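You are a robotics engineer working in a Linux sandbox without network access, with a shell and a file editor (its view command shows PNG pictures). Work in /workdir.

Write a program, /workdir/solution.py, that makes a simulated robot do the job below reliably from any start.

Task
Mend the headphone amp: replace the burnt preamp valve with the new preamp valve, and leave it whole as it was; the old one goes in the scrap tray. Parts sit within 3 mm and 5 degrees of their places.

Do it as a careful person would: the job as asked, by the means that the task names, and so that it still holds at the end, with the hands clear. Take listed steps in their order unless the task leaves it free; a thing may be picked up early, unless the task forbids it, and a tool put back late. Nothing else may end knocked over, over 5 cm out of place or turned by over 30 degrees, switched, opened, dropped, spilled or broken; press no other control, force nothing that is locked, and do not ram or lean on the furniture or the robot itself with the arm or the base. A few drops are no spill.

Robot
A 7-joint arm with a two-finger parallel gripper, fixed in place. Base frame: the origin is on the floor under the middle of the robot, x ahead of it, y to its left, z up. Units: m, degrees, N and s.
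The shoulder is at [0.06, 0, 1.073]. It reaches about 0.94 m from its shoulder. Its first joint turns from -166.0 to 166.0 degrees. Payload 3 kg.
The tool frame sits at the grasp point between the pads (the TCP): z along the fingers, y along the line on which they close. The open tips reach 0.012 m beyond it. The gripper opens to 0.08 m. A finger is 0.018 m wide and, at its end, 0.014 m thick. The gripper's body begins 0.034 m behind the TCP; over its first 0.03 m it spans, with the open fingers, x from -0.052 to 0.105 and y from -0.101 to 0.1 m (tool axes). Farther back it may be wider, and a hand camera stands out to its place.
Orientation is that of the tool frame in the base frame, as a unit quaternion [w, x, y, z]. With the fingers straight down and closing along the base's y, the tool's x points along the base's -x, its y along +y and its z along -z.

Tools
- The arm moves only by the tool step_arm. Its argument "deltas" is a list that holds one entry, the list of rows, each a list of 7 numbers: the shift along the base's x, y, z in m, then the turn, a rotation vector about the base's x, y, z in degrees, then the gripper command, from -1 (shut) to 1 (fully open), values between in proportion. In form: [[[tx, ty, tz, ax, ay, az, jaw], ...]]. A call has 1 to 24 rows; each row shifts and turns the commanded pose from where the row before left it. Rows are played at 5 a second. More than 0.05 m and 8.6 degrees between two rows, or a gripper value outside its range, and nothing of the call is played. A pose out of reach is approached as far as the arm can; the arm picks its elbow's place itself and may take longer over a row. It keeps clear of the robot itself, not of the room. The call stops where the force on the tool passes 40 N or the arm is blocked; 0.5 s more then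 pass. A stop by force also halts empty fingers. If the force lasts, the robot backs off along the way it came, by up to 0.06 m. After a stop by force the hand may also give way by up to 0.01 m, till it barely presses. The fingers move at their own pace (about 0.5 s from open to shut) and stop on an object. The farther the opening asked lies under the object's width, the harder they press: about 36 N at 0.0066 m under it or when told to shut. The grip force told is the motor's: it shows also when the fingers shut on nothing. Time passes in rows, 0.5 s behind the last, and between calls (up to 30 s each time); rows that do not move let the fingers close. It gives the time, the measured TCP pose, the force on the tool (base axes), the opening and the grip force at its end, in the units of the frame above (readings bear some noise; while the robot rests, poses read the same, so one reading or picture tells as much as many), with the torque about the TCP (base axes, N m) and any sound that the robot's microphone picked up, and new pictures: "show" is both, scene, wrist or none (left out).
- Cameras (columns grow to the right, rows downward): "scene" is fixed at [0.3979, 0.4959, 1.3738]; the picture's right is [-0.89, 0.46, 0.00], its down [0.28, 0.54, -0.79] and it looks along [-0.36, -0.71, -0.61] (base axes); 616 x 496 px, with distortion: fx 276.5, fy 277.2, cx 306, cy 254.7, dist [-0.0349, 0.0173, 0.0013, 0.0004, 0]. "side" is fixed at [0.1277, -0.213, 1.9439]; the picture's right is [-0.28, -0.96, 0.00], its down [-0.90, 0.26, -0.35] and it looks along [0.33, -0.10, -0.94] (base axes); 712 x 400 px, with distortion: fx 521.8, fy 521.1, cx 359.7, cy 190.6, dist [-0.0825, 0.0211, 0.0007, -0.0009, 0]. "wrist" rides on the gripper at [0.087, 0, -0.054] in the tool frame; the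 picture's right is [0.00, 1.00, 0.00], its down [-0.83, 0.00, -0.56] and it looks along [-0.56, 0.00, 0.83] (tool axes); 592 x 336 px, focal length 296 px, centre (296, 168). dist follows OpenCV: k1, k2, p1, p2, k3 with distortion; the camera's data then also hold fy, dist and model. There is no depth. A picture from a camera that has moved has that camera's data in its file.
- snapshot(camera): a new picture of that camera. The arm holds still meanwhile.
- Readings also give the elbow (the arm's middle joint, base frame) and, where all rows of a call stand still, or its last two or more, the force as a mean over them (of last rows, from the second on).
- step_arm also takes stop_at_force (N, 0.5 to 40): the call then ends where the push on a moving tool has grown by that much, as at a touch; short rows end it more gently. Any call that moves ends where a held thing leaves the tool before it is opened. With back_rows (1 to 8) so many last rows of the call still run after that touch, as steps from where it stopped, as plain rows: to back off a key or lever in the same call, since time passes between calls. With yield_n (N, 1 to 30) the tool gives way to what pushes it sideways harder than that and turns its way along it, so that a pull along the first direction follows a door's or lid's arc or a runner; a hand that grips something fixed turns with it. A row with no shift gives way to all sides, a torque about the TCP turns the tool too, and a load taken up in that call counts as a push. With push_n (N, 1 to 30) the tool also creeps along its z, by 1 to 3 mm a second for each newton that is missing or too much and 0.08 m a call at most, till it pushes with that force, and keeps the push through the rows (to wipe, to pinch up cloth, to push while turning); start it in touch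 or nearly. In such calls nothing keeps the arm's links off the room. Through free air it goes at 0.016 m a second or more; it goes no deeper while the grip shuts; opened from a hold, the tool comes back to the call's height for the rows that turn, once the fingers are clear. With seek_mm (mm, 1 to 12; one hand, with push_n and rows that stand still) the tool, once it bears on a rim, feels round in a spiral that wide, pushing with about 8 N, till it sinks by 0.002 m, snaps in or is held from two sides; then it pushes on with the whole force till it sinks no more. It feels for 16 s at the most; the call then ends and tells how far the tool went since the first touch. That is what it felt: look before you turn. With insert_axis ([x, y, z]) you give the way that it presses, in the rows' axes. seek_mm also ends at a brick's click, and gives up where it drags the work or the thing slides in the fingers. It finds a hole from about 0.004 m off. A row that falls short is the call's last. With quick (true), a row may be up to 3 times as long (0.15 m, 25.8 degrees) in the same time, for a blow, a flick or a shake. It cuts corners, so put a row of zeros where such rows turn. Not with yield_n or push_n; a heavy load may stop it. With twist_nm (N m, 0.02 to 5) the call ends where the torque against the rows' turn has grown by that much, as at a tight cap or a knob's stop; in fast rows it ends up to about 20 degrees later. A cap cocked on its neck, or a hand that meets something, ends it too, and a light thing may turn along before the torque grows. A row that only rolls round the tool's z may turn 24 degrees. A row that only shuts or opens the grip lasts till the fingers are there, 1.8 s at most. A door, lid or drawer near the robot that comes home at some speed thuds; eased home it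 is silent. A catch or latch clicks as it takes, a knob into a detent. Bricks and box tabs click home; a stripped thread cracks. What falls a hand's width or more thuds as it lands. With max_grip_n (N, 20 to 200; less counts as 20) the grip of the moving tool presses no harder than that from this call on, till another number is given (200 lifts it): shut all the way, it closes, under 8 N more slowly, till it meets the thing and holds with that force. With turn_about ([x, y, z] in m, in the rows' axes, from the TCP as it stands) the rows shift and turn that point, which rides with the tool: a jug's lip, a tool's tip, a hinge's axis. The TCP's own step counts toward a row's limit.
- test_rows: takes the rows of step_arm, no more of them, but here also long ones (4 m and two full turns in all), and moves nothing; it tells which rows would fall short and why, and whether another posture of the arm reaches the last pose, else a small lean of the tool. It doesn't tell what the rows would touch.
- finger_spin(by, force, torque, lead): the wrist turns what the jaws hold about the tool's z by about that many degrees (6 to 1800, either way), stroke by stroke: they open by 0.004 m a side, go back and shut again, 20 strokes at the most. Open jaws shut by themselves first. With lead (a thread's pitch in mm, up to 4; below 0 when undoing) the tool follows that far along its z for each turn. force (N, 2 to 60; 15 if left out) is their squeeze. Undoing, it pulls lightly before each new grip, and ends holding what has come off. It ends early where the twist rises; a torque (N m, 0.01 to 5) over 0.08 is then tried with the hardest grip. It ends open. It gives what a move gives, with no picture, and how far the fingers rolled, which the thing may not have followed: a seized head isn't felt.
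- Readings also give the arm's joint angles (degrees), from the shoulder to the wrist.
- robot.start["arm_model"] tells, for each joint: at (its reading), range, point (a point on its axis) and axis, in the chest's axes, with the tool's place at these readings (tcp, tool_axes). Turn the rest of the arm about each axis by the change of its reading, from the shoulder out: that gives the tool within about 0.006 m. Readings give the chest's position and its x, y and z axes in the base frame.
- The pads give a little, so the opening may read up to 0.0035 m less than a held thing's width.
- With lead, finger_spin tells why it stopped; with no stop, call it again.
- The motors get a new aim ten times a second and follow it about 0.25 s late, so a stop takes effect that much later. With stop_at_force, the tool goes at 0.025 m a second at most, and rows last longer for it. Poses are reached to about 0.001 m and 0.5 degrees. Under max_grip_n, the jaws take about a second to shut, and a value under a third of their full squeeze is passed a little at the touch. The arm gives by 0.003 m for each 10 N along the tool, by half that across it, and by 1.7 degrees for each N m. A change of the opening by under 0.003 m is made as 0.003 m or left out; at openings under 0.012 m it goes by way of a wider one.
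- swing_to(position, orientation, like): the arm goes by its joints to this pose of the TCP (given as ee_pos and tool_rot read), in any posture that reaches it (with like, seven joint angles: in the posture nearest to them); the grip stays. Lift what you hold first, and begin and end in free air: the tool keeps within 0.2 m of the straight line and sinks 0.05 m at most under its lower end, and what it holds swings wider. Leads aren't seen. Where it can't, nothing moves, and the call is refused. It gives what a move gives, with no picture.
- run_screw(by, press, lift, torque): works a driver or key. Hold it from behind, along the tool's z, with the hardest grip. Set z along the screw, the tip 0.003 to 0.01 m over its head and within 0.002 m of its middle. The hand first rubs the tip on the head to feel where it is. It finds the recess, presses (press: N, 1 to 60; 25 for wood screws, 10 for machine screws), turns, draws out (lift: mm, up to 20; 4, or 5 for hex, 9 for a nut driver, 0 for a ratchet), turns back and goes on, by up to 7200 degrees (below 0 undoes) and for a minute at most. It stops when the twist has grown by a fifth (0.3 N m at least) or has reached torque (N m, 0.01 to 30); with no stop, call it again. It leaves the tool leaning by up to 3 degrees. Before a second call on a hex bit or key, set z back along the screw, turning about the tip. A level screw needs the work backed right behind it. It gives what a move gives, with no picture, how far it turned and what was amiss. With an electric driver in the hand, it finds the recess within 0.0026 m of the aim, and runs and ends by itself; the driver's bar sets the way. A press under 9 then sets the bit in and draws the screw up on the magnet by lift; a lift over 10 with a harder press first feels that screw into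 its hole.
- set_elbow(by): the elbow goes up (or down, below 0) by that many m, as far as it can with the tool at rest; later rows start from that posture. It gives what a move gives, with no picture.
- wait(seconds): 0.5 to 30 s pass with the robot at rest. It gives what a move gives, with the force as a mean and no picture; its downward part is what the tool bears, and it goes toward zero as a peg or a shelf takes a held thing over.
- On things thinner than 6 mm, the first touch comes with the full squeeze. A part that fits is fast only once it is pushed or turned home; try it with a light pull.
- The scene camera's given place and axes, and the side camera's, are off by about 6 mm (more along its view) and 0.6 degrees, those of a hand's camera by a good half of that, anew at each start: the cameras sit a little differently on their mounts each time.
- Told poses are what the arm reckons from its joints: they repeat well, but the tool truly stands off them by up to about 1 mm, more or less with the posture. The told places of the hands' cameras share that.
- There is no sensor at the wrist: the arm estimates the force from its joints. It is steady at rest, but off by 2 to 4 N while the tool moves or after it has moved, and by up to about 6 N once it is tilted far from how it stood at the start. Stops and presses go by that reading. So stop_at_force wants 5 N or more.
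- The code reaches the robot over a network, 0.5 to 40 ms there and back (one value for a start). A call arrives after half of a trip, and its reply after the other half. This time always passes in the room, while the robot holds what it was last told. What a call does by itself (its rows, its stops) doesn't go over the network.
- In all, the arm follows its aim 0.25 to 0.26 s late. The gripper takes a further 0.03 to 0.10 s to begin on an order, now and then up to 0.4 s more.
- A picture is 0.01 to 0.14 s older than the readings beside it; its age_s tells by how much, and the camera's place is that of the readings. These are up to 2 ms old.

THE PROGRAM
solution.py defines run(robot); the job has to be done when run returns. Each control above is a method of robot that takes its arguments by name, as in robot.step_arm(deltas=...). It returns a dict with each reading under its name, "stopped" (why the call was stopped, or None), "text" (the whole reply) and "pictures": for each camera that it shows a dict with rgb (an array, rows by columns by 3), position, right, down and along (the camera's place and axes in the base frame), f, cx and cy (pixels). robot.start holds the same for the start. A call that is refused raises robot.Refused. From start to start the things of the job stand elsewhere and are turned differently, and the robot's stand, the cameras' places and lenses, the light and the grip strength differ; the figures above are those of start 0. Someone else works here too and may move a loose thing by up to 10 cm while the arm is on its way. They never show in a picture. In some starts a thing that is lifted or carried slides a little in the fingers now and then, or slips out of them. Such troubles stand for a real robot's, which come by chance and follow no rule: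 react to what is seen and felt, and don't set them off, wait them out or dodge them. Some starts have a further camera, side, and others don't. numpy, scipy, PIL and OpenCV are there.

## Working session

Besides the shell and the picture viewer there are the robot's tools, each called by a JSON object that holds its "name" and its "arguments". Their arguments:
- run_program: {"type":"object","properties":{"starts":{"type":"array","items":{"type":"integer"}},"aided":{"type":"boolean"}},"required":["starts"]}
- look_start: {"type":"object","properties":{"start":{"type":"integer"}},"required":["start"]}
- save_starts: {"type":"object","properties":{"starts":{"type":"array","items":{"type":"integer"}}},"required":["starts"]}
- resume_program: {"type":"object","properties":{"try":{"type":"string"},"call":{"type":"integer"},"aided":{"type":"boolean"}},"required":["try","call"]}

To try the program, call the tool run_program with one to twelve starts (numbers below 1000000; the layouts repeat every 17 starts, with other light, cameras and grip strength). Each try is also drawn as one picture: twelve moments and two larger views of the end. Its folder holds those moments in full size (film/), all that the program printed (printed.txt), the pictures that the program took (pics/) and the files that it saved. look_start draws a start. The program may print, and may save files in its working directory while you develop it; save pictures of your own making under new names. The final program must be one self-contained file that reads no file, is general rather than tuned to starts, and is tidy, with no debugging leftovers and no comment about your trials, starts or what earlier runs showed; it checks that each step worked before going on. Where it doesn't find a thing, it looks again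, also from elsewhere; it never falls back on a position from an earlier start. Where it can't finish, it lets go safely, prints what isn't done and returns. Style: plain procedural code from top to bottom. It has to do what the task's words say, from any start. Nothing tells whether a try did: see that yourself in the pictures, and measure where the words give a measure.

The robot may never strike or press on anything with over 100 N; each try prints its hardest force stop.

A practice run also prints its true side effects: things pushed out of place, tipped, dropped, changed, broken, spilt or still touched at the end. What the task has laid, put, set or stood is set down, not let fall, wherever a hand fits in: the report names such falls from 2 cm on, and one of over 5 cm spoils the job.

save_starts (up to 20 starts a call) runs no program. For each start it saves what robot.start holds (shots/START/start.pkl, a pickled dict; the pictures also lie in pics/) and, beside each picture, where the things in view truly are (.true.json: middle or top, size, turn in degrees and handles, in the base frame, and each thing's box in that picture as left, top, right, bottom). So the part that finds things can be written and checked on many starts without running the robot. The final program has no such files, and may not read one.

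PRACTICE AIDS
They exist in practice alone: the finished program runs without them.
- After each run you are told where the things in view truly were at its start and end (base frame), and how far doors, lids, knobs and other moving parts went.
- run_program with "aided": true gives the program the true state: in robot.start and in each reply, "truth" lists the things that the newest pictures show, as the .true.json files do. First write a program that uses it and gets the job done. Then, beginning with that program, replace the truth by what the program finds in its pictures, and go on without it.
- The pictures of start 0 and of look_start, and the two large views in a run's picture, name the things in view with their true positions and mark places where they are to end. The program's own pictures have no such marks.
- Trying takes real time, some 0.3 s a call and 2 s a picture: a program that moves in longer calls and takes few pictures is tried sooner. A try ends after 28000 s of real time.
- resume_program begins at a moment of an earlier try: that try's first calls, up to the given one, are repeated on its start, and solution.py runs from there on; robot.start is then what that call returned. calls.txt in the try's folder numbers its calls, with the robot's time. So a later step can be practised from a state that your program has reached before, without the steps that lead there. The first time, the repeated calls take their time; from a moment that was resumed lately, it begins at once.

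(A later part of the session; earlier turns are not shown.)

{"name": "run_program", "arguments": {"starts": [0,1,2,4,5,6,7,8], "aided": true}}

```text
start 0: the program ran to its end; ended at 48 s after 27 calls; force stops 0; side effects: none; picture: runs/006_start0/film.png
truly, at the start (base frame, m): headphone amp middle [0.478, -0.61, 0.786], turned -132.0 degrees; valve shield middle [0.463, -0.596, 0.823], turned -132.0 degrees; valve guard middle [0.463, -0.596, 0.845], turned -132.0 degrees; power valve middle [0.497, -0.558, 0.829], turned -132.0 degrees; power valve middle [0.428, -0.635, 0.829], turned -132.0 degrees; new preamp valve middle [0.569, -0.161, 0.758], turned 12.0 degrees; scrap tray inside top [0.559, -0.051, 0.744], turned -89.0 degrees
truly, at the end (base frame, m): headphone amp middle [0.478, -0.61, 0.786], turned -132.0 degrees; valve shield middle [0.463, -0.596, 0.823], turned -132.0 degrees; valve guard middle [0.463, -0.596, 0.845], turned -132.0 degrees; power valve middle [0.497, -0.558, 0.829], turned -132.0 degrees; power valve middle [0.428, -0.635, 0.829], turned -132.0 degrees; new preamp valve middle [0.569, -0.161, 0.758], turned 12.0 degrees; scrap tray inside top [0.559, -0.051, 0.744], turned -89.0 degrees; scrap tray middle [0.559, -0.051, 0.752], turned -89.0 degrees; valve board middle [0.544, -0.198, 0.749], turned -83.0 degrees; amplifier leaflet middle [0.885, -0.04, 0.873], turned -90.0 degrees
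truly, parts that move: kitchen scale tare button slides from 0 (shut) to 2 (open) mm: -0 at the start, -0 to -0 on the way, -0 at the end; toaster browning dial turns from 0 (shut) to 250 (open) degrees: 100 at the start, 100 to 100 on the way, 100 at the end; toaster cancel button slides from 0 (shut) to 2 (open) mm: -0 at the start, -0 to -0 on the way, -0 at the end; heated propagator warmth selector turns from 0 (shut) to 150 (open) degrees: 0 at the start, 0 to 0 on the way, 0 at the end; heated propagator lamp switch turns from 0 (shut) to 48 (open) degrees: -0 at the start, -0 to -0 on the way, -0 at the end
a t 19.9 p [0.5129, -0.5566, 0.9946] err [-0.2 -1.3 -0.3] F [-0.9, -1.6, -1.7] T [-0.03, -0.18, 0.05] gap 0.08 gf 0.0 J [-61  35  13  80  -8  66  94] 
a t 24.8 p [0.4267, -0.5447, 0.9951] err [-0.1 -2.2  0.2] F [-1.3, -0.9, -2.2] T [0.09, -0.17, 0.02] gap 0.08 gf 0.1 J [-80  25  28  98 -13  60   8] 
a t 28.9 p [0.4067, -0.6301, 0.9953] err [ 0.1 -2.7  0.4] F [-0.6, -0.6, -1.8] T [-0.02, -0.17, 0.0] gap 0.08 gf 0.0 J [-88  40  37  79 -25  69 -78] 
  poor margin -99 [ -57.35     67.3257    0.6322   23.3268    0.279    94.6521 -171.1176]
  resync None [ 0.0229 -0.009  -0.0017]
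a t 32.6 p [0.4735, -0.6619, 0.989] err [0. 0. 0.] F [-0.6, 0.1, -0.2] T [-0.12, -0.27, 0.0] gap 0.08 gf 0.1 J [ -68   65   32   31  -27   92 -146] 
  resync None [ 0.0004 -0.0011  0.0305]

start 1: the program ran to its end; ended at 44 s after 26 calls; force stops 0; side effects: none; picture: runs/006_start1/film.png
truly, at the start (base frame, m): headphone amp middle [0.804, 0.12, 0.786], turned -93.0 degrees; valve shield middle [0.783, 0.121, 0.823], turned -93.0 degrees; valve guard middle [0.783, 0.121, 0.845], turned -93.0 degrees; power valve middle [0.786, 0.173, 0.829], turned -93.0 degrees; power valve middle [0.78, 0.069, 0.829], turned -93.0 degrees; new preamp valve middle [0.5, 0.488, 0.758], turned 58.0 degrees; burnt preamp valve middle [0.783, 0.121, 0.821], turned -93.0 degrees; scrap tray inside top [0.412, 0.552, 0.744], turned -43.0 degrees; valve board middle [0.514, 0.452, 0.749], turned -41.0 degrees
truly, at the end (base frame, m): headphone amp middle [0.804, 0.12, 0.786], turned -93.0 degrees; valve shield middle [0.783, 0.121, 0.823], turned -93.0 degrees; valve guard middle [0.783, 0.121, 0.845], turned -93.0 degrees; power valve middle [0.786, 0.173, 0.829], turned -93.0 degrees; power valve middle [0.78, 0.069, 0.829], turned -93.0 degrees; new preamp valve middle [0.5, 0.488, 0.758], turned 58.0 degrees; burnt preamp valve middle [0.783, 0.121, 0.821], turned -93.0 degrees; scrap tray inside top [0.412, 0.552, 0.744], turned -43.0 degrees; scrap tray middle [0.412, 0.552, 0.752], turned -43.0 degrees; valve board middle [0.514, 0.452, 0.749], turned -41.0 degrees; amplifier leaflet middle [0.653, 0.801, 0.873], turned -48.0 degrees
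truly, parts that move: heated propagator lamp switch turns from 0 (shut) to 48 (open) degrees: -0 at the start, -0 to -0 on the way, -0 at the end; heated propagator warmth selector turns from 0 (shut) to 150 (open) degrees: 0 at the start, 0 to 0 on the way, 0 at the end
a t 17.2 p [0.7677, 0.1849, 0.9955] err [0.9 1.4 0.6] F [0.6, 0.4, 0.9] T [-0.11, 0.01, 0.04] gap 0.08 gf 0.2 J [ 22  38 -11  75   7  68  87] 
a t 21.4 p [0.7216, 0.1101, 0.9951] err [ 2.3 -0.2  0.2] F [1.0, 0.1, -0.5] T [-0.12, 0.1, -0.04] gap 0.08 gf 0.1 J [ 9 25  1 95  0 60  0] 
a t 25.6 p [0.7898, 0.0567, 0.9953] err [1.7 0.1 0.4] F [1.4, 0.7, -1.2] T [-0.2, 0.26, 0.03] gap 0.08 gf 0.1 J [ -4  38  12  75  -8  68 -86] 
  poor margin -99 [   8.0887   67.5236    0.7223   23.3268    0.1805   94.114  -171.066 ]
  resync None [ 0.0262  0.0238 -0.0032]
a t 28.6 p [0.8388, 0.0965, 0.9905] err [0. 0. 0.] F [0.7, -0.7, -1.3] T [0.02, 0.09, -0.01] gap 0.08 gf 0.1 J [   2   66   18   25  -16   92 -139] 
  resync None [ 0.0025 -0.0005  0.0303]

start 2: the program ran to its end; ended at 44 s after 26 calls; force stops 0; side effects: none; picture: runs/006_start2/film.png
truly, at the start (base frame, m): headphone amp middle [0.693, 0.039, 0.786], turned -40.0 degrees; valve shield middle [0.68, 0.023, 0.823], turned -40.0 degrees; valve guard middle [0.68, 0.023, 0.845], turned -40.0 degrees; power valve middle [0.639, 0.057, 0.829], turned -40.0 degrees; power valve middle [0.72, -0.01, 0.829], turned -40.0 degrees; new preamp valve middle [0.588, 0.445, 0.756], turned 125.0 degrees; scrap tray inside top [0.457, 0.511, 0.744], turned -45.0 degrees; valve board middle [0.539, 0.417, 0.749], turned -45.0 degrees; scrap tray middle [0.457, 0.511, 0.752], turned -45.0 degrees
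truly, at the end (base frame, m): headphone amp middle [0.693, 0.039, 0.786], turned -40.0 degrees; valve shield middle [0.68, 0.023, 0.823], turned -40.0 degrees; valve guard middle [0.68, 0.023, 0.845], turned -40.0 degrees; power valve middle [0.639, 0.057, 0.829], turned -40.0 degrees; power valve middle [0.72, -0.01, 0.829], turned -40.0 degrees; new preamp valve middle [0.588, 0.445, 0.756], turned 125.0 degrees; scrap tray inside top [0.457, 0.511, 0.744], turned -45.0 degrees; valve board middle [0.539, 0.417, 0.749], turned -45.0 degrees; scrap tray middle [0.457, 0.511, 0.752], turned -45.0 degrees; amplifier leaflet middle [0.668, 0.755, 0.873], turned -46.0 degrees
truly, parts that move: heated propagator warmth selector turns from 0 (shut) to 150 (open) degrees: 0 at the start, 0 to 0 on the way, 0 at the end; heated propagator lamp switch turns from 0 (shut) to 48 (open) degrees: -0 at the start, -0 to -0 on the way, -0 at the end
a t 16.9 p [0.673, 0.0874, 0.996] err [1.  0.3 1.1] F [0.9, 0.8, 1.0] T [-0.18, 0.13, 0.06] gap 0.0801 gf 0.2 J [ 22  17 -15 108   5  56  87] 
a t 21.1 p [0.6174, 0.0207, 0.9958] err [1.9 0.1 0.9] F [0.2, 2.1, 1.3] T [-0.39, 0.18, 0.13] gap 0.0801 gf 0.1 J [ 11   7  -9 122   1  52  -1] 
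a t 26.0 p [0.6788, -0.04, 0.9961] err [2.  1.5 1.2] F [0.8, 0.8, 0.3] T [-0.16, 0.15, 0.06] gap 0.0801 gf 0.0 J [  3  17  -7 108   2  55 -92] 
a t 30.2 p [0.7637, 0.0146, 0.9884] err [2.5 2.8 1.1] F [0.7, 0.4, 2.6] T [-0.1, 0.05, 0.09] gap 0.0801 gf 0.0 J [  -4   36    7   78   -4   72 -169] 
  resync None [-0.0029 -0.0026 -0.0013]

start 4: the program ran to its end; ended at 41 s after 26 calls; force stops 0; side effects: none; picture: runs/006_start4/film.png
truly, at the start (base frame, m): headphone amp middle [0.595, -0.452, 0.786], turned -155.0 degrees; valve shield middle [0.587, -0.433, 0.823], turned -155.0 degrees; valve guard middle [0.587, -0.433, 0.845], turned -155.0 degrees; power valve middle [0.634, -0.411, 0.829], turned -155.0 degrees; power valve middle [0.54, -0.456, 0.829], turned -155.0 degrees; new preamp valve middle [0.546, -0.18, 0.75], turned -102.0 degrees; burnt preamp valve middle [0.587, -0.433, 0.821], turned -155.0 degrees; scrap tray inside top [0.61, 0.04, 0.744], turned -80.0 degrees; scrap tray middle [0.61, 0.04, 0.752], turned -80.0 degrees; valve board middle [0.58, -0.09, 0.749], turned -90.0 degrees
truly, at the end (base frame, m): headphone amp middle [0.595, -0.452, 0.786], turned -155.0 degrees; valve shield middle [0.587, -0.433, 0.823], turned -155.0 degrees; valve guard middle [0.587, -0.433, 0.845], turned -155.0 degrees; power valve middle [0.634, -0.411, 0.829], turned -155.0 degrees; power valve middle [0.54, -0.456, 0.829], turned -155.0 degrees; new preamp valve middle [0.546, -0.18, 0.75], turned -102.0 degrees; burnt preamp valve middle [0.587, -0.433, 0.821], turned -155.0 degrees; scrap tray inside top [0.61, 0.04, 0.744], turned -80.0 degrees; valve board middle [0.58, -0.09, 0.749], turned -90.0 degrees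; scrap tray middle [0.61, 0.04, 0.752], turned -80.0 degrees; amplifier leaflet middle [0.936, 0.044, 0.873], turned -93.0 degrees
truly, parts that move: kitchen scale tare button slides from 0 (shut) to 2 (open) mm: -0 at the start, -0 to -0 on the way, -0 at the end; heated propagator lamp switch turns from 0 (shut) to 48 (open) degrees: -0 at the start, -0 to -0 on the way, -0 at the end
a t 14.9 p [0.6243, -0.379, 0.9962] err [0.8 0.7 1.3] F [-0.1, 0.8, 2.2] T [-0.1, 0.19, -0.03] gap 0.0801 gf 0.0 J [-14  29 -23  92  13  62  83] 
a t 19.1 p [0.5378, -0.3913, 0.9952] err [0.7 0.7 0.3] F [-0.6, 0.8, 1.7] T [0.01, 0.1, -0.09] gap 0.0801 gf 0.0 J [-26  17 -14 108   5  56  -3] 
a t 23.2 p [0.5431, -0.4778, 0.995] err [1.3 1.3 0.1] F [0.6, 0.2, 1.8] T [-0.1, 0.28, -0.02] gap 0.0801 gf 0.0 J [-41  27  -4  92   2  61 -92] 
a t 27.5 p [0.6415, -0.4936, 0.988] err [1.2 1.7 0.7] F [-0.5, 1.3, 1.8] T [-0.14, 0.01, 0.13] gap 0.0801 gf 0.0 J [ -45   54   10   48   -7   85 -169]

start 5: the program ran to its end; ended at 45 s after 27 calls; force stops 0; side effects: none; picture: runs/006_start5/film.png
truly, at the start (base frame, m): headphone amp middle [0.494, -0.399, 0.786], turned -36.0 degrees; valve shield middle [0.482, -0.416, 0.823], turned -36.0 degrees; valve guard middle [0.482, -0.416, 0.845], turned -36.0 degrees; power valve middle [0.44, -0.386, 0.829], turned -36.0 degrees; power valve middle [0.524, -0.446, 0.829], turned -36.0 degrees; new preamp valve middle [0.551, -0.029, 0.759], turned -1.0 degrees; burnt preamp valve middle [0.482, -0.416, 0.821], turned -36.0 degrees; scrap tray inside top [0.549, 0.099, 0.744], turned -104.0 degrees; valve board middle [0.596, -0.04, 0.749], turned -84.0 degrees
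truly, at the end (base frame, m): headphone amp middle [0.494, -0.399, 0.786], turned -36.0 degrees; valve shield middle [0.482, -0.416, 0.823], turned -36.0 degrees; valve guard middle [0.482, -0.416, 0.845], turned -36.0 degrees; power valve middle [0.44, -0.386, 0.829], turned -36.0 degrees; power valve middle [0.524, -0.446, 0.829], turned -36.0 degrees; new preamp valve middle [0.551, -0.029, 0.759], turned -1.0 degrees; burnt preamp valve middle [0.482, -0.416, 0.821], turned -36.0 degrees; scrap tray inside top [0.549, 0.099, 0.744], turned -104.0 degrees; scrap tray middle [0.549, 0.099, 0.752], turned -104.0 degrees; valve board middle [0.596, -0.04, 0.749], turned -84.0 degrees; amplifier leaflet middle [0.922, 0.106, 0.873], turned -93.0 degrees
truly, parts that move: kitchen scale tare button slides from 0 (shut) to 2 (open) mm: -0 at the start, -0 to -0 on the way, -0 at the end; heated propagator warmth selector turns from 0 (shut) to 150 (open) degrees: 0 at the start, 0 to 0 on the way, 0 at the end
a t 18.9 p [0.5245, -0.3662, 0.9944] err [ 1.4  0.  -0.5] F [-1.1, -0.2, -0.2] T [-0.25, -0.25, -0.07] gap 0.08 gf 0.0 J [-33  12  -6 114   2  54  90] 
a t 23.1 p [0.4375, -0.3695, 0.9947] err [ 1.5  1.2 -0.2] F [-1.0, -0.9, -0.5] T [-0.01, -0.28, 0.01] gap 0.08 gf 0.1 J [-39   2  -5 128   1  50  -1] 
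a t 27.3 p [0.4343, -0.4561, 0.995] err [1.5 1.8 0.1] F [-1.6, 0.8, 0.5] T [-0.14, -0.32, -0.01] gap 0.08 gf 0.0 J [-46  12  -4 115   1  53 -92] 
a t 31.5 p [0.531, -0.4813, 0.9873] err [1.5 1.5 0. ] F [-0.8, -0.8, -0.7] T [0.09, -0.36, 0.05] gap 0.08 gf 0.1 J [ -54   30   11   88   -5   68 -168]

start 6: the program ran to its end; ended at 45 s after 27 calls; force stops 0; side effects: none; picture: runs/006_start6/film.png
truly, at the start (base frame, m): headphone amp middle [0.582, -0.383, 0.786], turned -119.0 degrees; valve shield middle [0.564, -0.373, 0.823], turned -119.0 degrees; valve guard middle [0.564, -0.373, 0.845], turned -119.0 degrees; power valve middle [0.589, -0.328, 0.829], turned -119.0 degrees; power valve middle [0.538, -0.419, 0.829], turned -119.0 degrees; new preamp valve middle [0.625, -0.117, 0.756], turned 72.0 degrees; burnt preamp valve middle [0.564, -0.373, 0.821], turned -119.0 degrees; scrap tray inside top [0.619, -0.004, 0.744], turned -82.0 degrees
truly, at the end (base frame, m): headphone amp middle [0.582, -0.383, 0.786], turned -119.0 degrees; valve shield middle [0.564, -0.373, 0.823], turned -119.0 degrees; valve guard middle [0.564, -0.373, 0.845], turned -119.0 degrees; power valve middle [0.589, -0.328, 0.829], turned -119.0 degrees; power valve middle [0.538, -0.419, 0.829], turned -119.0 degrees; new preamp valve middle [0.625, -0.117, 0.756], turned 72.0 degrees; burnt preamp valve middle [0.564, -0.373, 0.821], turned -119.0 degrees; scrap tray inside top [0.619, -0.004, 0.744], turned -82.0 degrees; scrap tray middle [0.619, -0.004, 0.752], turned -82.0 degrees; valve board middle [0.624, -0.143, 0.749], turned -88.0 degrees; amplifier leaflet middle [0.906, 0.006, 0.873], turned -90.0 degrees; lantern glass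 board middle [0.635, 0.055, 0.5], turned -90.0 degrees
truly, parts that move: kitchen scale tare button slides from 0 (shut) to 2 (open) mm: -0 at the start, -0 to -0 on the way, -0 at the end; toaster browning dial turns from 0 (shut) to 250 (open) degrees: 100 at the start, 100 to 100 on the way, 100 at the end
a t 19.1 p [0.5964, -0.3184, 0.9956] err [-1.3 -0.5  0.7] F [-0.6, 1.3, 0.7] T [-0.23, -0.07, 0.03] gap 0.0799 gf 0.0 J [ -1  20 -33 107  13  57  82] 
a t 23.3 p [0.5096, -0.3347, 0.9955] err [-2.5 -0.1  0.6] F [0.9, 0.3, -1.1] T [-0.05, 0.02, 0.06] gap 0.0799 gf 0.2 J [-11   8 -27 122   5  52  -3] 
a t 27.5 p [0.5187, -0.421, 0.9962] err [-2.5  0.4  1.3] F [-0.3, 1.4, 0.2] T [-0.2, -0.1, -0.09] gap 0.0799 gf 0.0 J [-25  18 -19 107   7  56 -96] 
a t 31.7 p [0.6175, -0.4318, 0.988] err [-2.9  0.7  0.7] F [0.4, 1.4, -0.1] T [-0.22, -0.04, -0.07] gap 0.0799 gf 0.1 J [ -36   36   -3   78    3   72 -173]

start 7: the program ran to its end; ended at 42 s after 26 calls; force stops 0; side effects: none; picture: runs/006_start7/film.png
truly, at the start (base frame, m): headphone amp middle [0.77, 0.212, 0.786], turned -65.0 degrees; valve shield middle [0.751, 0.203, 0.823], turned -65.0 degrees; valve guard middle [0.751, 0.203, 0.845], turned -65.0 degrees; power valve middle [0.729, 0.25, 0.829], turned -65.0 degrees; power valve middle [0.773, 0.156, 0.829], turned -65.0 degrees; new preamp valve middle [0.482, 0.446, 0.75], turned -50.0 degrees; burnt preamp valve middle [0.751, 0.203, 0.821], turned -65.0 degrees; scrap tray inside top [0.402, 0.448, 0.744], turned -23.0 degrees; valve board middle [0.514, 0.379, 0.749], turned -23.0 degrees; scrap tray middle [0.402, 0.448, 0.752], turned -23.0 degrees
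truly, at the end (base frame, m): headphone amp middle [0.77, 0.212, 0.786], turned -65.0 degrees; valve shield middle [0.751, 0.203, 0.823], turned -65.0 degrees; valve guard middle [0.751, 0.203, 0.845], turned -65.0 degrees; power valve middle [0.729, 0.25, 0.829], turned -65.0 degrees; power valve middle [0.773, 0.156, 0.829], turned -65.0 degrees; new preamp valve middle [0.482, 0.446, 0.75], turned -50.0 degrees; burnt preamp valve middle [0.751, 0.203, 0.821], turned -65.0 degrees; scrap tray inside top [0.402, 0.448, 0.744], turned -23.0 degrees; scrap tray middle [0.402, 0.448, 0.752], turned -23.0 degrees; valve board middle [0.514, 0.379, 0.749], turned -23.0 degrees; amplifier leaflet middle [0.643, 0.726, 0.873], turned -42.0 degrees; kitchen scale tare button middle [0.106, 0.735, 0.899], slid to -0.0 (shut 0.0, open 0.002)
truly, parts that move: kitchen scale tare button slides from 0 (shut) to 2 (open) mm: -0 at the start, -0 to -0 on the way, -0 at the end
a t 16.4 p [0.7267, 0.2655, 0.995] err [-0.8  2.4  0.1] F [-3.3, -0.8, -0.6] T [0.16, -0.16, -0.06] gap 0.0799 gf 0.1 J [24 34 -4 80  2 66 89] 
a t 20.5 p [0.6893, 0.1865, 0.995] err [0.3 1.7 0.1] F [-1.8, 0.2, 0.3] T [0.15, 0.22, 0.13] gap 0.0799 gf 0.0 J [10 23  8 99 -4 58  2] 
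a t 24.6 p [0.7629, 0.1407, 0.9942] err [-0.8  1.  -0.7] F [-1.9, -0.2, -0.8] T [0.08, -0.03, -0.03] gap 0.0799 gf 0.1 J [ -3  36  19  80 -12  66 -84] 
  poor margin -99 [  14.8379   67.3202    1.1603   23.3268   -0.218    94.6299 -171.0165]
  resync None [ 0.0175  0.0149 -0.0012]
a t 28.2 p [0.815, 0.1972, 0.9885] err [0. 0. 0.] F [-1.9, 0.4, -1.3] T [0.14, 0.05, -0.03] gap 0.0799 gf 0.1 J [   8   67   24   26  -21   94 -150] 
  resync None [0.0019 0.0006 0.0301]

start 8: the program ran to its end; ended at 43 s after 26 calls; force stops 0; side effects: none; picture: runs/006_start8/film.png
truly, at the start (base frame, m): headphone amp middle [0.798, 0.173, 0.786], turned -46.0 degrees; valve shield middle [0.783, 0.158, 0.823], turned -46.0 degrees; valve guard middle [0.783, 0.158, 0.845], turned -46.0 degrees; power valve middle [0.747, 0.196, 0.829], turned -46.0 degrees; power valve middle [0.819, 0.121, 0.829], turned -46.0 degrees; new preamp valve middle [0.561, 0.389, 0.76], turned 171.0 degrees; burnt preamp valve middle [0.783, 0.158, 0.821], turned -46.0 degrees; scrap tray inside top [0.455, 0.453, 0.744], turned -47.0 degrees
truly, at the end (base frame, m): headphone amp middle [0.798, 0.173, 0.786], turned -46.0 degrees; valve shield middle [0.783, 0.158, 0.823], turned -46.0 degrees; valve guard middle [0.783, 0.158, 0.845], turned -46.0 degrees; power valve middle [0.747, 0.196, 0.829], turned -46.0 degrees; power valve middle [0.819, 0.121, 0.829], turned -46.0 degrees; new preamp valve middle [0.561, 0.389, 0.76], turned 171.0 degrees; burnt preamp valve middle [0.783, 0.158, 0.821], turned -46.0 degrees; scrap tray inside top [0.455, 0.453, 0.744], turned -47.0 degrees; scrap tray middle [0.455, 0.453, 0.752], turned -47.0 degrees; valve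 board middle [0.55, 0.348, 0.749], turned -57.0 degrees; amplifier leaflet middle [0.679, 0.675, 0.873], turned -46.0 degrees
truly, parts that move: kitchen scale tare button slides from 0 (shut) to 2 (open) mm: -0 at the start, -0 to -0 on the way, -0 at the end
a t 17.5 p [0.7629, 0.2203, 0.9947] err [-0.9  0.7 -0.2] F [0.2, 0.2, -2.2] T [-0.21, 0.1, 0.13] gap 0.0801 gf 0.0 J [14 39  5 73 -4 69 92] 
a t 21.7 p [0.72, 0.145, 0.9949] err [ 0.1  0.8 -0. ] F [1.2, 1.3, -1.3] T [-0.16, 0.29, 0.02] gap 0.0801 gf 0.1 J [-2 27 17 93 -9 61  5] 
a t 25.8 p [0.7919, 0.0942, 0.9952] err [0.7 0.2 0.3] F [1.4, 0.6, -0.3] T [-0.31, 0.26, 0.05] gap 0.0801 gf 0.1 J [-12  42  29  72 -20  71 -80] 
  poor margin -99 [  10.8033   67.6195    1.2524   23.3268   -0.3315   93.8442 -170.955 ]
  resync None [ 0.0308  0.0281 -0.0039]
a t 28.9 p [0.8341, 0.1332, 0.9912] err [0. 0. 0.] F [1.0, -0.2, 0.1] T [-0.03, 0.26, 0.09] gap 0.0801 gf 0.1 J [   2   67   30   26  -27   93 -133] 
  resync None [ 0.0021 -0.0003  0.0306]
```

```bash
cd /workdir; cat > vis0.py <<'E'
import numpy as np, cv2, pickle, json, glob
from scipy.spatial import ConvexHull
from scipy.spatial.transform import Rotation
from scipy.optimize import least_squares
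np.set_printoptions(precision=3, suppress=True, linewidth=170)
TABLE=0.74
def unit(v): return np.asarray(v,float)/np.linalg.norm(v,axis=-1,keepdims=True)
def spin(vector): return cv2.Rodrigues(np.radians(np.array(vector,float)))[0]
def pose(position=(0,0,0),rotation=np.eye(3)):
    T=np.eye(4); T[:3,:3]=rotation; T[:3,3]=position; return T
def flat(x,y,z,yaw): return pose([x,y,z],spin([0,0,yaw]))
def carry(T,P): return np.asarray(P)@T[:3,:3].T+T[:3,3]
inv=np.linalg.inv
def block(x,y,z,r=0):
    corners=np.array([[a,b,c] for a in (min(x)+r,max(x)-r) for b in (min(y)+r,max(y)-r) for c in (min(z)+r,max(z)-r)],float)
    if not r: return corners
    ball=unit([[a,b,c] for a in range(3) for b in range(3) for c in range(3) if max(a,b,c)==2])
    return np.vstack([c+r*ball*np.sign(c-corners.mean(0)) for c in corners])
def lathe(profile,x=0,y=0,n=24):
    a=np.arange(n)*2*np.pi/n
    return np.vstack([np.c_[x+r*np.cos(a),y+r*np.sin(a),np.full(n,z)] for z,r in profile])
def solid(points,paint):
    P=points/1000; hull=ConvexHull(P); edges=[]
    for i,(face,others) in enumerate(zip(hull.simplices,hull.neighbors)):
        for k,j in enumerate(others):
            if j>i and hull.equations[i,:3]@hull.equations[j,:3]<0.9999: edges.append([*np.delete(face,k),i,j])
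    e=np.array(edges)
    return dict(paint=paint,points=P,idx=e[:,:2],ends=P[e[:,:2]],sides=hull.equations[e[:,2:],:3],planes=np.unique(hull.equations.round(7),axis=0),middle=P.mean(0),radius=np.linalg.norm(P-P.mean(0),axis=1).max())
D=dict(cx=100,cy0=-40,cy1=90,cz=50,cz0=4,cr=2,kx=108,ky0=-41,ky1=91,kz=52,kz0=0,kr=1,tx0=38,tx1=86,ty0=45,ty1=85,tz=92,tr=5,capy=66,capr=11,capz=84,knx=60,knr=10,knz=27,kny=-51,
 sx0=80,sx1=91,sy=31,sz=57,sgx0=83,sgx1=88,sgy=28.5,sor=12,soz=59,sohr=4.3,px=52,pr=13.4,pz0=59,pz1=70,pz2=104,pz3=113,pz4=123,pr4=8,pgr=13,
 gx0=83.5,gx1=87.5,gy=28,gz=91,ry=25,rz0=20,rdz=22,rr=2,crz=88,crr=2,hx=22,hy=6,hz0=89,hz1=111,hr=2,
 shr=15.5,shz=66,shh=7,
 vpr=4,vpt=2.2,vpz=2.5,vb0=8,vb1=17.5,vbr=11,vg1=41,vgr=10.5,vc1=49,vc2=56,vcr=6.5,
 bw=45,bi=41,bz=6,bfz=10,hor=13,hoz=18,hohr=4.5,
 yx=55,yy=50,yz=25,yr=8)
def shapes(D):
    d=type('d',(),D); M={}
    amp=[(block((-d.cx,d.cx),(d.cy0,d.cy1),(d.cz0,d.cz),d.cr),'brass'),(lathe([(d.cz,d.capr),(d.capz,d.capr)],0,d.capy),'blue'),
         (lathe([(d.kny,d.knr),(d.cy0,d.knr)],d.knx,d.knz)[:,[0,2,1]],'knob'),(lathe([(d.cz,d.sor),(d.soz,d.sor)]),'china'),(lathe([(d.soz-1,d.sohr),(d.soz+.05,d.sohr)]),'hole')]
    guard=[(lathe([(-d.gx0,d.crr),(d.gx0,d.crr)],0,d.crz,12)[:,[2,0,1]],'black'),(block((-d.hx,d.hx),(-d.hy,d.hy),(d.hz0,d.hz1),d.hr),'handle')]
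    board=[(block((-d.bi,d.bi),(-d.bi,d.bi),(0,d.bz)),'ply'),(lathe([(d.bz,d.hor),(d.hoz,d.hor)]),'beech'),(lathe([(d.hoz-1,d.hohr),(d.hoz+.05,d.hohr)]),'hole')]
    for s in (-1,1):
        amp+=[(block((s*d.cx,s*d.kx),(d.ky0,d.ky1),(d.kz0,d.kz)),'walnut'),(block((s*d.tx0,s*d.tx1),(d.ty0,d.ty1),(d.cz-5,d.tz),d.tr),'black'),
              (block((s*d.sx0,s*d.sx1),(-d.sy,d.sy),(d.cz,d.sz)),'chrome'),(lathe([(d.cz,d.sor),(d.pz0,d.sor)],s*d.px),'china'),(lathe([(d.pz0,d.pr),(d.pz1,d.pr)],s*d.px),'black'),
              (lathe([(d.pz1,d.pgr),(d.pz2,d.pgr)],s*d.px),'glass'),(lathe([(d.pz2,d.pgr),(d.pz3,d.pgr),(d.pz4,d.pr4)],s*d.px),'chrome')]
        guard+=[(block((s*d.gx0,s*d.gx1),(-d.gy,d.gy),(0,d.gz)),'black')]+[(lathe([(-d.gx0,d.rr),(d.gx0,d.rr)],s*d.ry,d.rz0+k*d.rdz,12)[:,[2,0,1]],'black') for k in range(4)]
        board+=[(block((s*d.bi,s*d.bw),(-d.bw,d.bw),(0,d.bfz)),'beech'),(block((-d.bi,d.bi),(s*d.bi,s*d.bw),(0,d.bfz)),'beech')]
    shield=[(lathe([(0,d.shr),(d.shz-.1,d.shr)]),'steel'),(lathe([(d.shz-.1,d.shr),(d.shz,d.shr)]),'lid'),(lathe([(d.shz-1,d.shh),(d.shz+.05,d.shh)]),'hole')]
    def valve(a,b): return [(lathe([(0,d.vpt),(d.vpz,d.vpr),(d.vb0,d.vpr)]),'black'),(lathe([(d.vb0,d.vbr),(d.vb1,d.vbr)]),'black'),(lathe([(d.vb1,d.vgr),(d.vg1,d.vgr)]),a),(lathe([(d.vg1,d.vgr),(d.vc1,d.vgr),(d.vc2,d.vcr)]),b)]
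    tray=[(np.vstack([lathe([(0,d.yr),(d.yz,d.yr)],a*(d.yx-d.yr),b*(d.yy-d.yr)) for a in (-1,1) for b in (-1,1)]),'red')]
    return dict(amp=amp,guard=guard,board=board,shield=shield,new=valve('glass','chrome'),old=valve('soot','white'),tray=tray)
def build(D):
    M={k:[solid(*s) for s in v] for k,v in shapes(D).items()}
    M['finger']=[solid(block((-11,11),(-2,17),(-12,13)),'finger'),solid(np.vstack([block((-11,11),(0,17),(-12,-11)),block((-13,13),(0,30),(-40,-30))]),'finger')]
    return M
PAINT={}
CAM_R=np.array([[0,1,0],[-0.827,0,-0.5622],[-0.5622,0,0.827]]).T; CAM_R=Rotation.from_matrix(CAM_R).as_matrix()
CAM=pose([0.0866,0,-0.0536],CAM_R)
def nudge(x): return pose(np.array(x[:3])/1000,spin(x[3:]))
def load(f):
    d=pickle.load(open(f,'rb')); pic=d['pic']
    R=Rotation.from_matrix(np.array([pic['right'],pic['down'],pic['along']]).T@CAM_R.T).as_matrix()
    return dict(rgb=pic['rgb'].astype('f4'),tool=pose(d['p'],R),gap=d['gap'],f=pic['f'],c=np.array([pic['cx'],pic['cy']])-.5,name=f,truth=d['truth'])
def project(view,cam,P):
    Q=carry(inv(cam),P); return Q[...,:2]/np.maximum(Q[...,2:],1e-3)*view['f']+view['c']
def cast(scene,eye,rays):
    depth=np.full(len(rays),np.inf); paint=np.full(len(rays),'table',dtype='U8')
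    for model,T in scene:
        o=carry(inv(T),eye); d=rays@T[:3,:3]
        for s in model:
            m=s['middle']-o; near=np.flatnonzero(m@m-(d@m)**2<s['radius']**2)
            if not len(near): continue
            slope=d[near]@s['planes'][:,:3].T; t=-(s['planes'][:,:3]@o+s['planes'][:,3])/np.where(slope==0,1e-12,slope)
            enter=np.where(slope<0,t,0).max(1); leave=np.where(slope>=0,t,np.inf).min(1)
            hit=(enter<leave)&(enter<depth[near]); depth[near[hit]]=enter[hit]; paint[near[hit]]=s['paint']
    return depth,paint
def rays_at(view,cam,uv): return unit(np.c_[(uv-view['c'])/view['f'],np.ones(len(uv))])@cam[:3,:3].T
def fingers(M,view): return [(M['finger'],view['tool']@flat(0,0,0,a)@pose([0,view['gap']/2,0])) for a in (0,180)]
def outline(model,T,view,cam,scene,step=3.):
    eye=carry(inv(T),cam[:3,3]); P=[];tan=[];ref=[]
    for si,s in enumerate(model):
        front=np.einsum('ekj,ej->ek',s['sides'],eye-s['ends'][:,0])>0
        sharp=(s['sides'][:,0]*s['sides'][:,1]).sum(1)<0.5
        k=np.flatnonzero((front[:,0]!=front[:,1])|(front.all(1)&sharp)); e=s['ends'][k]
        uv=project(view,cam,carry(T,e)); L=np.minimum(np.linalg.norm(uv[:,1]-uv[:,0],axis=1),900); cum=np.cumsum(L)
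        if not len(L): continue
        at=np.arange(step/2,cum[-1],step); i=np.searchsorted(cum,at); t=1-(cum[i]-at)/L[i]
        P.append(e[i,0]+t[:,None]*(e[i,1]-e[i,0])); tan.append(unit(e[i,1]-e[i,0])); ref.append(np.c_[np.full(len(i),si),s['idx'][k][i],t])
    P=np.vstack(P); tan=np.vstack(tan); ref=np.vstack(ref); W=carry(T,P); uv=project(view,cam,W)
    t=unit(project(view,cam,carry(T,P+1e-4*tan))-uv); n=t[:,::-1]*[1,-1]
    h,w=view['rgb'].shape[:2]; ok=(uv>4).all(1)&(uv<[w-5,h-5]).all(1)
    P,W,uv,n,ref=P[ok],W[ok],uv[ok],n[ok],ref[ok]
    depth,paint=cast(scene,cam[:3,3],rays_at(view,cam,np.vstack([uv-n,uv+n,uv]))); depth=depth.reshape(3,-1); paint=paint.reshape(3,-1)
    ok=(depth[2]>np.linalg.norm(W-cam[:3,3],axis=1)-0.0015)&(paint!='finger').all(0)&(paint[0]!=paint[1])
    return P[ok],uv[ok],n[ok],paint[:2,ok],ref[ok]
def sample(img,uv):
    s=uv.shape[:-1]; uv=uv.reshape(s[0],-1,2).astype('f4'); return cv2.remap(img,uv,None,cv2.INTER_LINEAR,borderMode=cv2.BORDER_REPLICATE).reshape(*s,-1)
def seek(view,uv,n,paint,reach):
    s=np.arange(-reach-1.5,reach+1.6,0.5); t=n[:,::-1]*[1,-1]
    prof=sample(view['rgb'],uv[:,None,None]+s[:,None,None]*n[:,None,None]+np.array([-1.,0,1])[:,None]*t[:,None,None]).mean(2)
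    g=(prof[:,4:]-prof[:,:-4])/(prof.mean(1,keepdims=True)+8); s=s[2:-2]
    d=np.array([PAINT.get(b,(np.nan,)*3) for b in paint[1]])-np.array([PAINT.get(a,(np.nan,)*3) for a in paint[0]]); size=np.linalg.norm(d,axis=1)
    known=size>0.8; score=np.linalg.norm(g,axis=2)
    score[known]=np.einsum('nsc,nc->ns',g[known],d[known]/size[known,None])
    peak=(score[:,1:-1]>=score[:,:-2])&(score[:,1:-1]>score[:,2:])
    i=np.argmax(peak*np.sqrt(np.clip(score[:,1:-1],0,0.8))*np.exp(-0.7*(s[1:-1]/reach)**2),1)+1; k=np.arange(len(i))
    a,b,c=score[k,i-1],score[k,i],score[k,i+1]
    off=s[i]+0.25*np.clip((a-c)/np.minimum(a-2*b+c,-1e-6),-1,1)
    return off,peak[k,i-1]*np.clip((b-0.06)/0.25,0,1)
def draw(M,view,cam,things,sc=2):
    im=cv2.resize((255*(view['rgb'][...,::-1]/255)**.7).astype('u1'),None,fx=sc,fy=sc,interpolation=cv2.INTER_CUBIC); scene=[(M[k],T) for k,T in things.items()]+fingers(M,view)
    for k,T in things.items():
        P,uv,n,paint,ref=outline(M[k],T,view,cam,scene)
        for u in uv: cv2.circle(im,tuple(np.round((u+.5)*sc-.5).astype(int)),0 if sc<3 else 1,(0,255,0),-1)
    return im
E
cat > dims.py <<'E'
exec(open('vis0.py').read())
import sys,time
def bundle(groups,D,free,reaches,cam,verbose=True):
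    # groups: list of dict(run, views, things{name:T}, dof{name:idx}, tie)
    for reach in reaches:
        M=build(D); obs=[]
        for gi,g in enumerate(groups):
            for v in g['views']:
                c=v['tool']@CAM@nudge(cam[g['run']]); scene=[(M[k],T) for k,T in g['things'].items()]+fingers(M,v)
                for k,T in g['things'].items():
                    P,uv,n,paint,ref=outline(M[k],T,v,c,scene)
                    if len(P)<5: continue
                    off,w=seek(v,uv,n,paint,reach); ok=w>0
                    obs.append((gi,v,k,ref[ok],(uv+off[:,None]*n)[ok],n[ok],w[ok]))
        runs=sorted({g['run'] for g in groups}); ix={}; n=len(free)
        for r in runs: ix[r]=np.arange(n,n+6); n+=6
        for gi,g in enumerate(groups):
            for k in g['dof']: ix[gi,k]=np.arange(n,n+len(g['dof'][k])); n+=len(g['dof'][k])
        def pts(D):
            sh=shapes(D); out=[]
            for gi,v,k,ref,_,_,_ in obs:
                A=np.vstack([p for p,_ in sh[k]])/1000; o=np.r_[0,np.cumsum([len(p) for p,_ in sh[k]])][ref[:,0].astype(int)]
                a=A[o+ref[:,1].astype(int)]; b=A[o+ref[:,2].astype(int)]; out.append(a+ref[:,3:]*(b-a))
            return out
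        P0=pts(D); dP=[pts({**D,f:D[f]+1e-2}) for f in free]
        H=np.zeros((n,n)); b=np.zeros(n); allr=[]
        for oi,(gi,v,k,ref,tg,nn,w) in enumerate(obs):
            g=groups[gi]; T=g['things'][k]; c=v['tool']@CAM@nudge(cam[g['run']])
            res=lambda P,T,c: ((project(v,c,carry(T,P))-tg)*nn).sum(1)
            r=res(P0[oi],T,c); J=np.zeros((len(r),n)); allr.append(r)
            for fi in range(len(free)): J[:,fi]=(res(dP[fi][oi],T,c)-r)/1e-2
            for a in range(6): J[:,ix[g['run']][a]]=(res(P0[oi],T,v['tool']@CAM@nudge(cam[g['run']]+np.eye(6)[a]*1e-2))-r)/1e-2
            own=g.get('tie',{}).get(k,k)
            for j,a in enumerate(g['dof'].get(own,[])): J[:,ix[gi,own][j]]=(res(P0[oi],T@nudge(np.eye(6)[a]*1e-2),c)-r)/1e-2
            W=w/(1+(r/max(.6,reach/4))**2); H+=J.T@(J*W[:,None]); b+=J.T@(W*r)
        H+=np.eye(n)*1e-2; H[np.arange(len(free)),np.arange(len(free))]+=3
        for r in runs: pw=np.array([1,1,1,30,30,30.]); H[ix[r],ix[r]]+=pw; b[ix[r]]+=pw*cam[r]
        x=-np.linalg.solve(H,b)
        for fi,f in enumerate(free): D[f]+=float(np.clip(x[fi],-2,2))
        for r in runs: cam[r]=cam[r]+x[ix[r]]
        for gi,g in enumerate(groups):
            for k in g['things']:
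                own=g.get('tie',{}).get(k,k)
                if own in g['dof']: e=np.zeros(6); e[g['dof'][own]]=x[ix[gi,own]]; g['things'][k]=g['things'][k]@nudge(e)
        allr=np.abs(np.concatenate(allr))
        if verbose: print(reach,len(allr),'med',np.median(allr).round(3),flush=True)
def ampgroup(run,files,c,yaw,extra):
    th={'amp':flat(c[0],c[1],TABLE,yaw)}
    for k in extra: th[k]=flat(c[0],c[1],TABLE+(0.051 if k=='old' else 0.05),yaw)
    return dict(run=run,views=[load(f) for f in files],things=th,dof={'amp':[0,1,5]},tie={k:'amp' for k in extra})
if __name__=='__main__':
    PAINT.update(table=(0,0,0),black=(-1.6,-1.2,-.6),brass=(-.1,.1,.3),blue=(-1.8,-1.1,.3),walnut=(-.8,-1.1,-1.1),hole=(-1.4,-1.2,-1.),knob=(-1.2,-1.2,-.9),china=(0,.2,.6))
    R='runs/004_start3/'; c=(.45,-.498); G=[]
    G.append(ampgroup(3,[R+f'a{i}.pkl' for i in range(9)],c,-103,['guard','shield']))
    G.append(ampgroup(3,[R+f's{i}.pkl' for i in range(9)],c,-103,['shield']))
    G.append(ampgroup(3,[R+f'v{i}.pkl' for i in range(4)]+[R+'v_near.pkl'],c,-103,['old']))
    G.append(dict(run=3,views=[load(R+f'gt{i}.pkl') for i in range(5)],things={'guard':flat(.36,-.28,TABLE,-103)},dof={'guard':[0,1,5]}))
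    cam={3:np.zeros(6)}
    bundle(G,D,[],[10,8,6,4],cam); print(cam)
    free='cx cy0 cy1 cz kx ky0 ky1 kz kz0 tx0 tx1 ty0 ty1 tz tr capy capr capz knx knr knz kny sx0 sx1 sy sz sor soz px pr pz0 pz1 pz2 pz3 pz4 pr4 pgr gx0 gx1 gy gz ry rz0 rdz rr crz crr hx hy hz0 hz1 shr shz shh vb0 vb1 vbr vg1 vgr vc1 vc2 vcr'.split()
    bundle(G,D,free,[5,4,4,3,3,3,2,2,2,2],cam); print(cam); print({k:round(D[k],1) for k in free})
    for g in G: T=list(g['things'].values())[0]; print(T[:3,3]*1000,np.degrees(np.arctan2(T[1,0],T[0,0])))
    pickle.dump((D,cam,[g['things'] for g in G]),open('tmp/d1.pkl','wb')); M=build(D)
    ims=[draw(M,G[a]['views'][b],G[a]['views'][b]['tool']@CAM@nudge(cam[3]),G[a]['things'])[:560,200:1000] for a,b in ((0,1),(1,3),(2,1),(3,1))]
    cv2.imwrite('tmp/a.png',np.vstack([np.hstack(ims[:2]),np.hstack(ims[2:])]))
E
time python3 dims.py
```

```text
10 31973 med 2.382
8 31868 med 1.386
6 31743 med 0.954
4 31553 med 0.826
{3: array([-1.72 ,  1.789, -1.016,  0.046, -0.147,  0.425])}
5 31651 med 0.837
4 31954 med 0.398
4 32059 med 0.331
3 31958 med 0.303
3 31997 med 0.292
3 32066 med 0.288
2 31679 med 0.276
2 31739 med 0.271
2 31784 med 0.269
2 31823 med 0.267
{3: array([-2.181,  1.81 , -0.682, -0.088, -0.059,  0.314])}
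{'cx': 99.6, 'cy0': -38.8, 'cy1': 91.0, 'cz': 49.9, 'kx': 107.3, 'ky0': -39.2, 'ky1': 91.5, 'kz': 51.1, 'kz0': 1.3, 'tx0': 36.3, 'tx1': 87.8, 'ty0': 46.4, 'ty1': 85.7, 'tz': 92.0, 'tr': 6.2, 'capy': 68.0, 'capr': 11.6, 'capz': 85.3, 'knx': 64.5, 'knr': 8.9, 'knz': 27.5, 'kny': -51.3, 'sx0': 80.7, 'sx1': 89.8, 'sy': 31.7, 'sz': 57.0, 'sor': 12.2, 'soz': 59.0, 'px': 52.0, 'pr': 13.0, 'pz0': 58.6, 'pz1': 68.8, 'pz2': 108.1, 'pz3': 113.8, 'pz4': 122.5, 'pr4': 9.6, 'pgr': 13.1, 'gx0': 84.5, 'gx1': 87.7, 'gy': 27.9, 'gz': 91.9, 'ry': 25.0, 'rz0': 21.9, 'rdz': 22.1, 'rr': 1.7, 'crz': 88.1, 'crr': 1.7, 'hx': 21.6, 'hy': 5.8, 'hz0': 90.1, 'hz1': 111.0, 'shr': 15.6, 'shz': 66.1, 'shh': 7.1, 'vb0': 7.8, 'vb1': 18.5, 'vbr': 10.4, 'vg1': 41.0, 'vgr': 10.5, 'vc1': 48.5, 'vc2': 55.6, 'vcr': 7.8}
[ 450.363 -498.369  740.   ] -102.96416218802506
[ 450.449 -498.179  740.   ] -102.95763355677322
[ 450.507 -498.217  740.   ] -102.98308403157489
[ 359.787 -280.002  740.   ] -103.07697292804293
real	0m15.470s
user	0m28.164s
sys	0m0.891s
```

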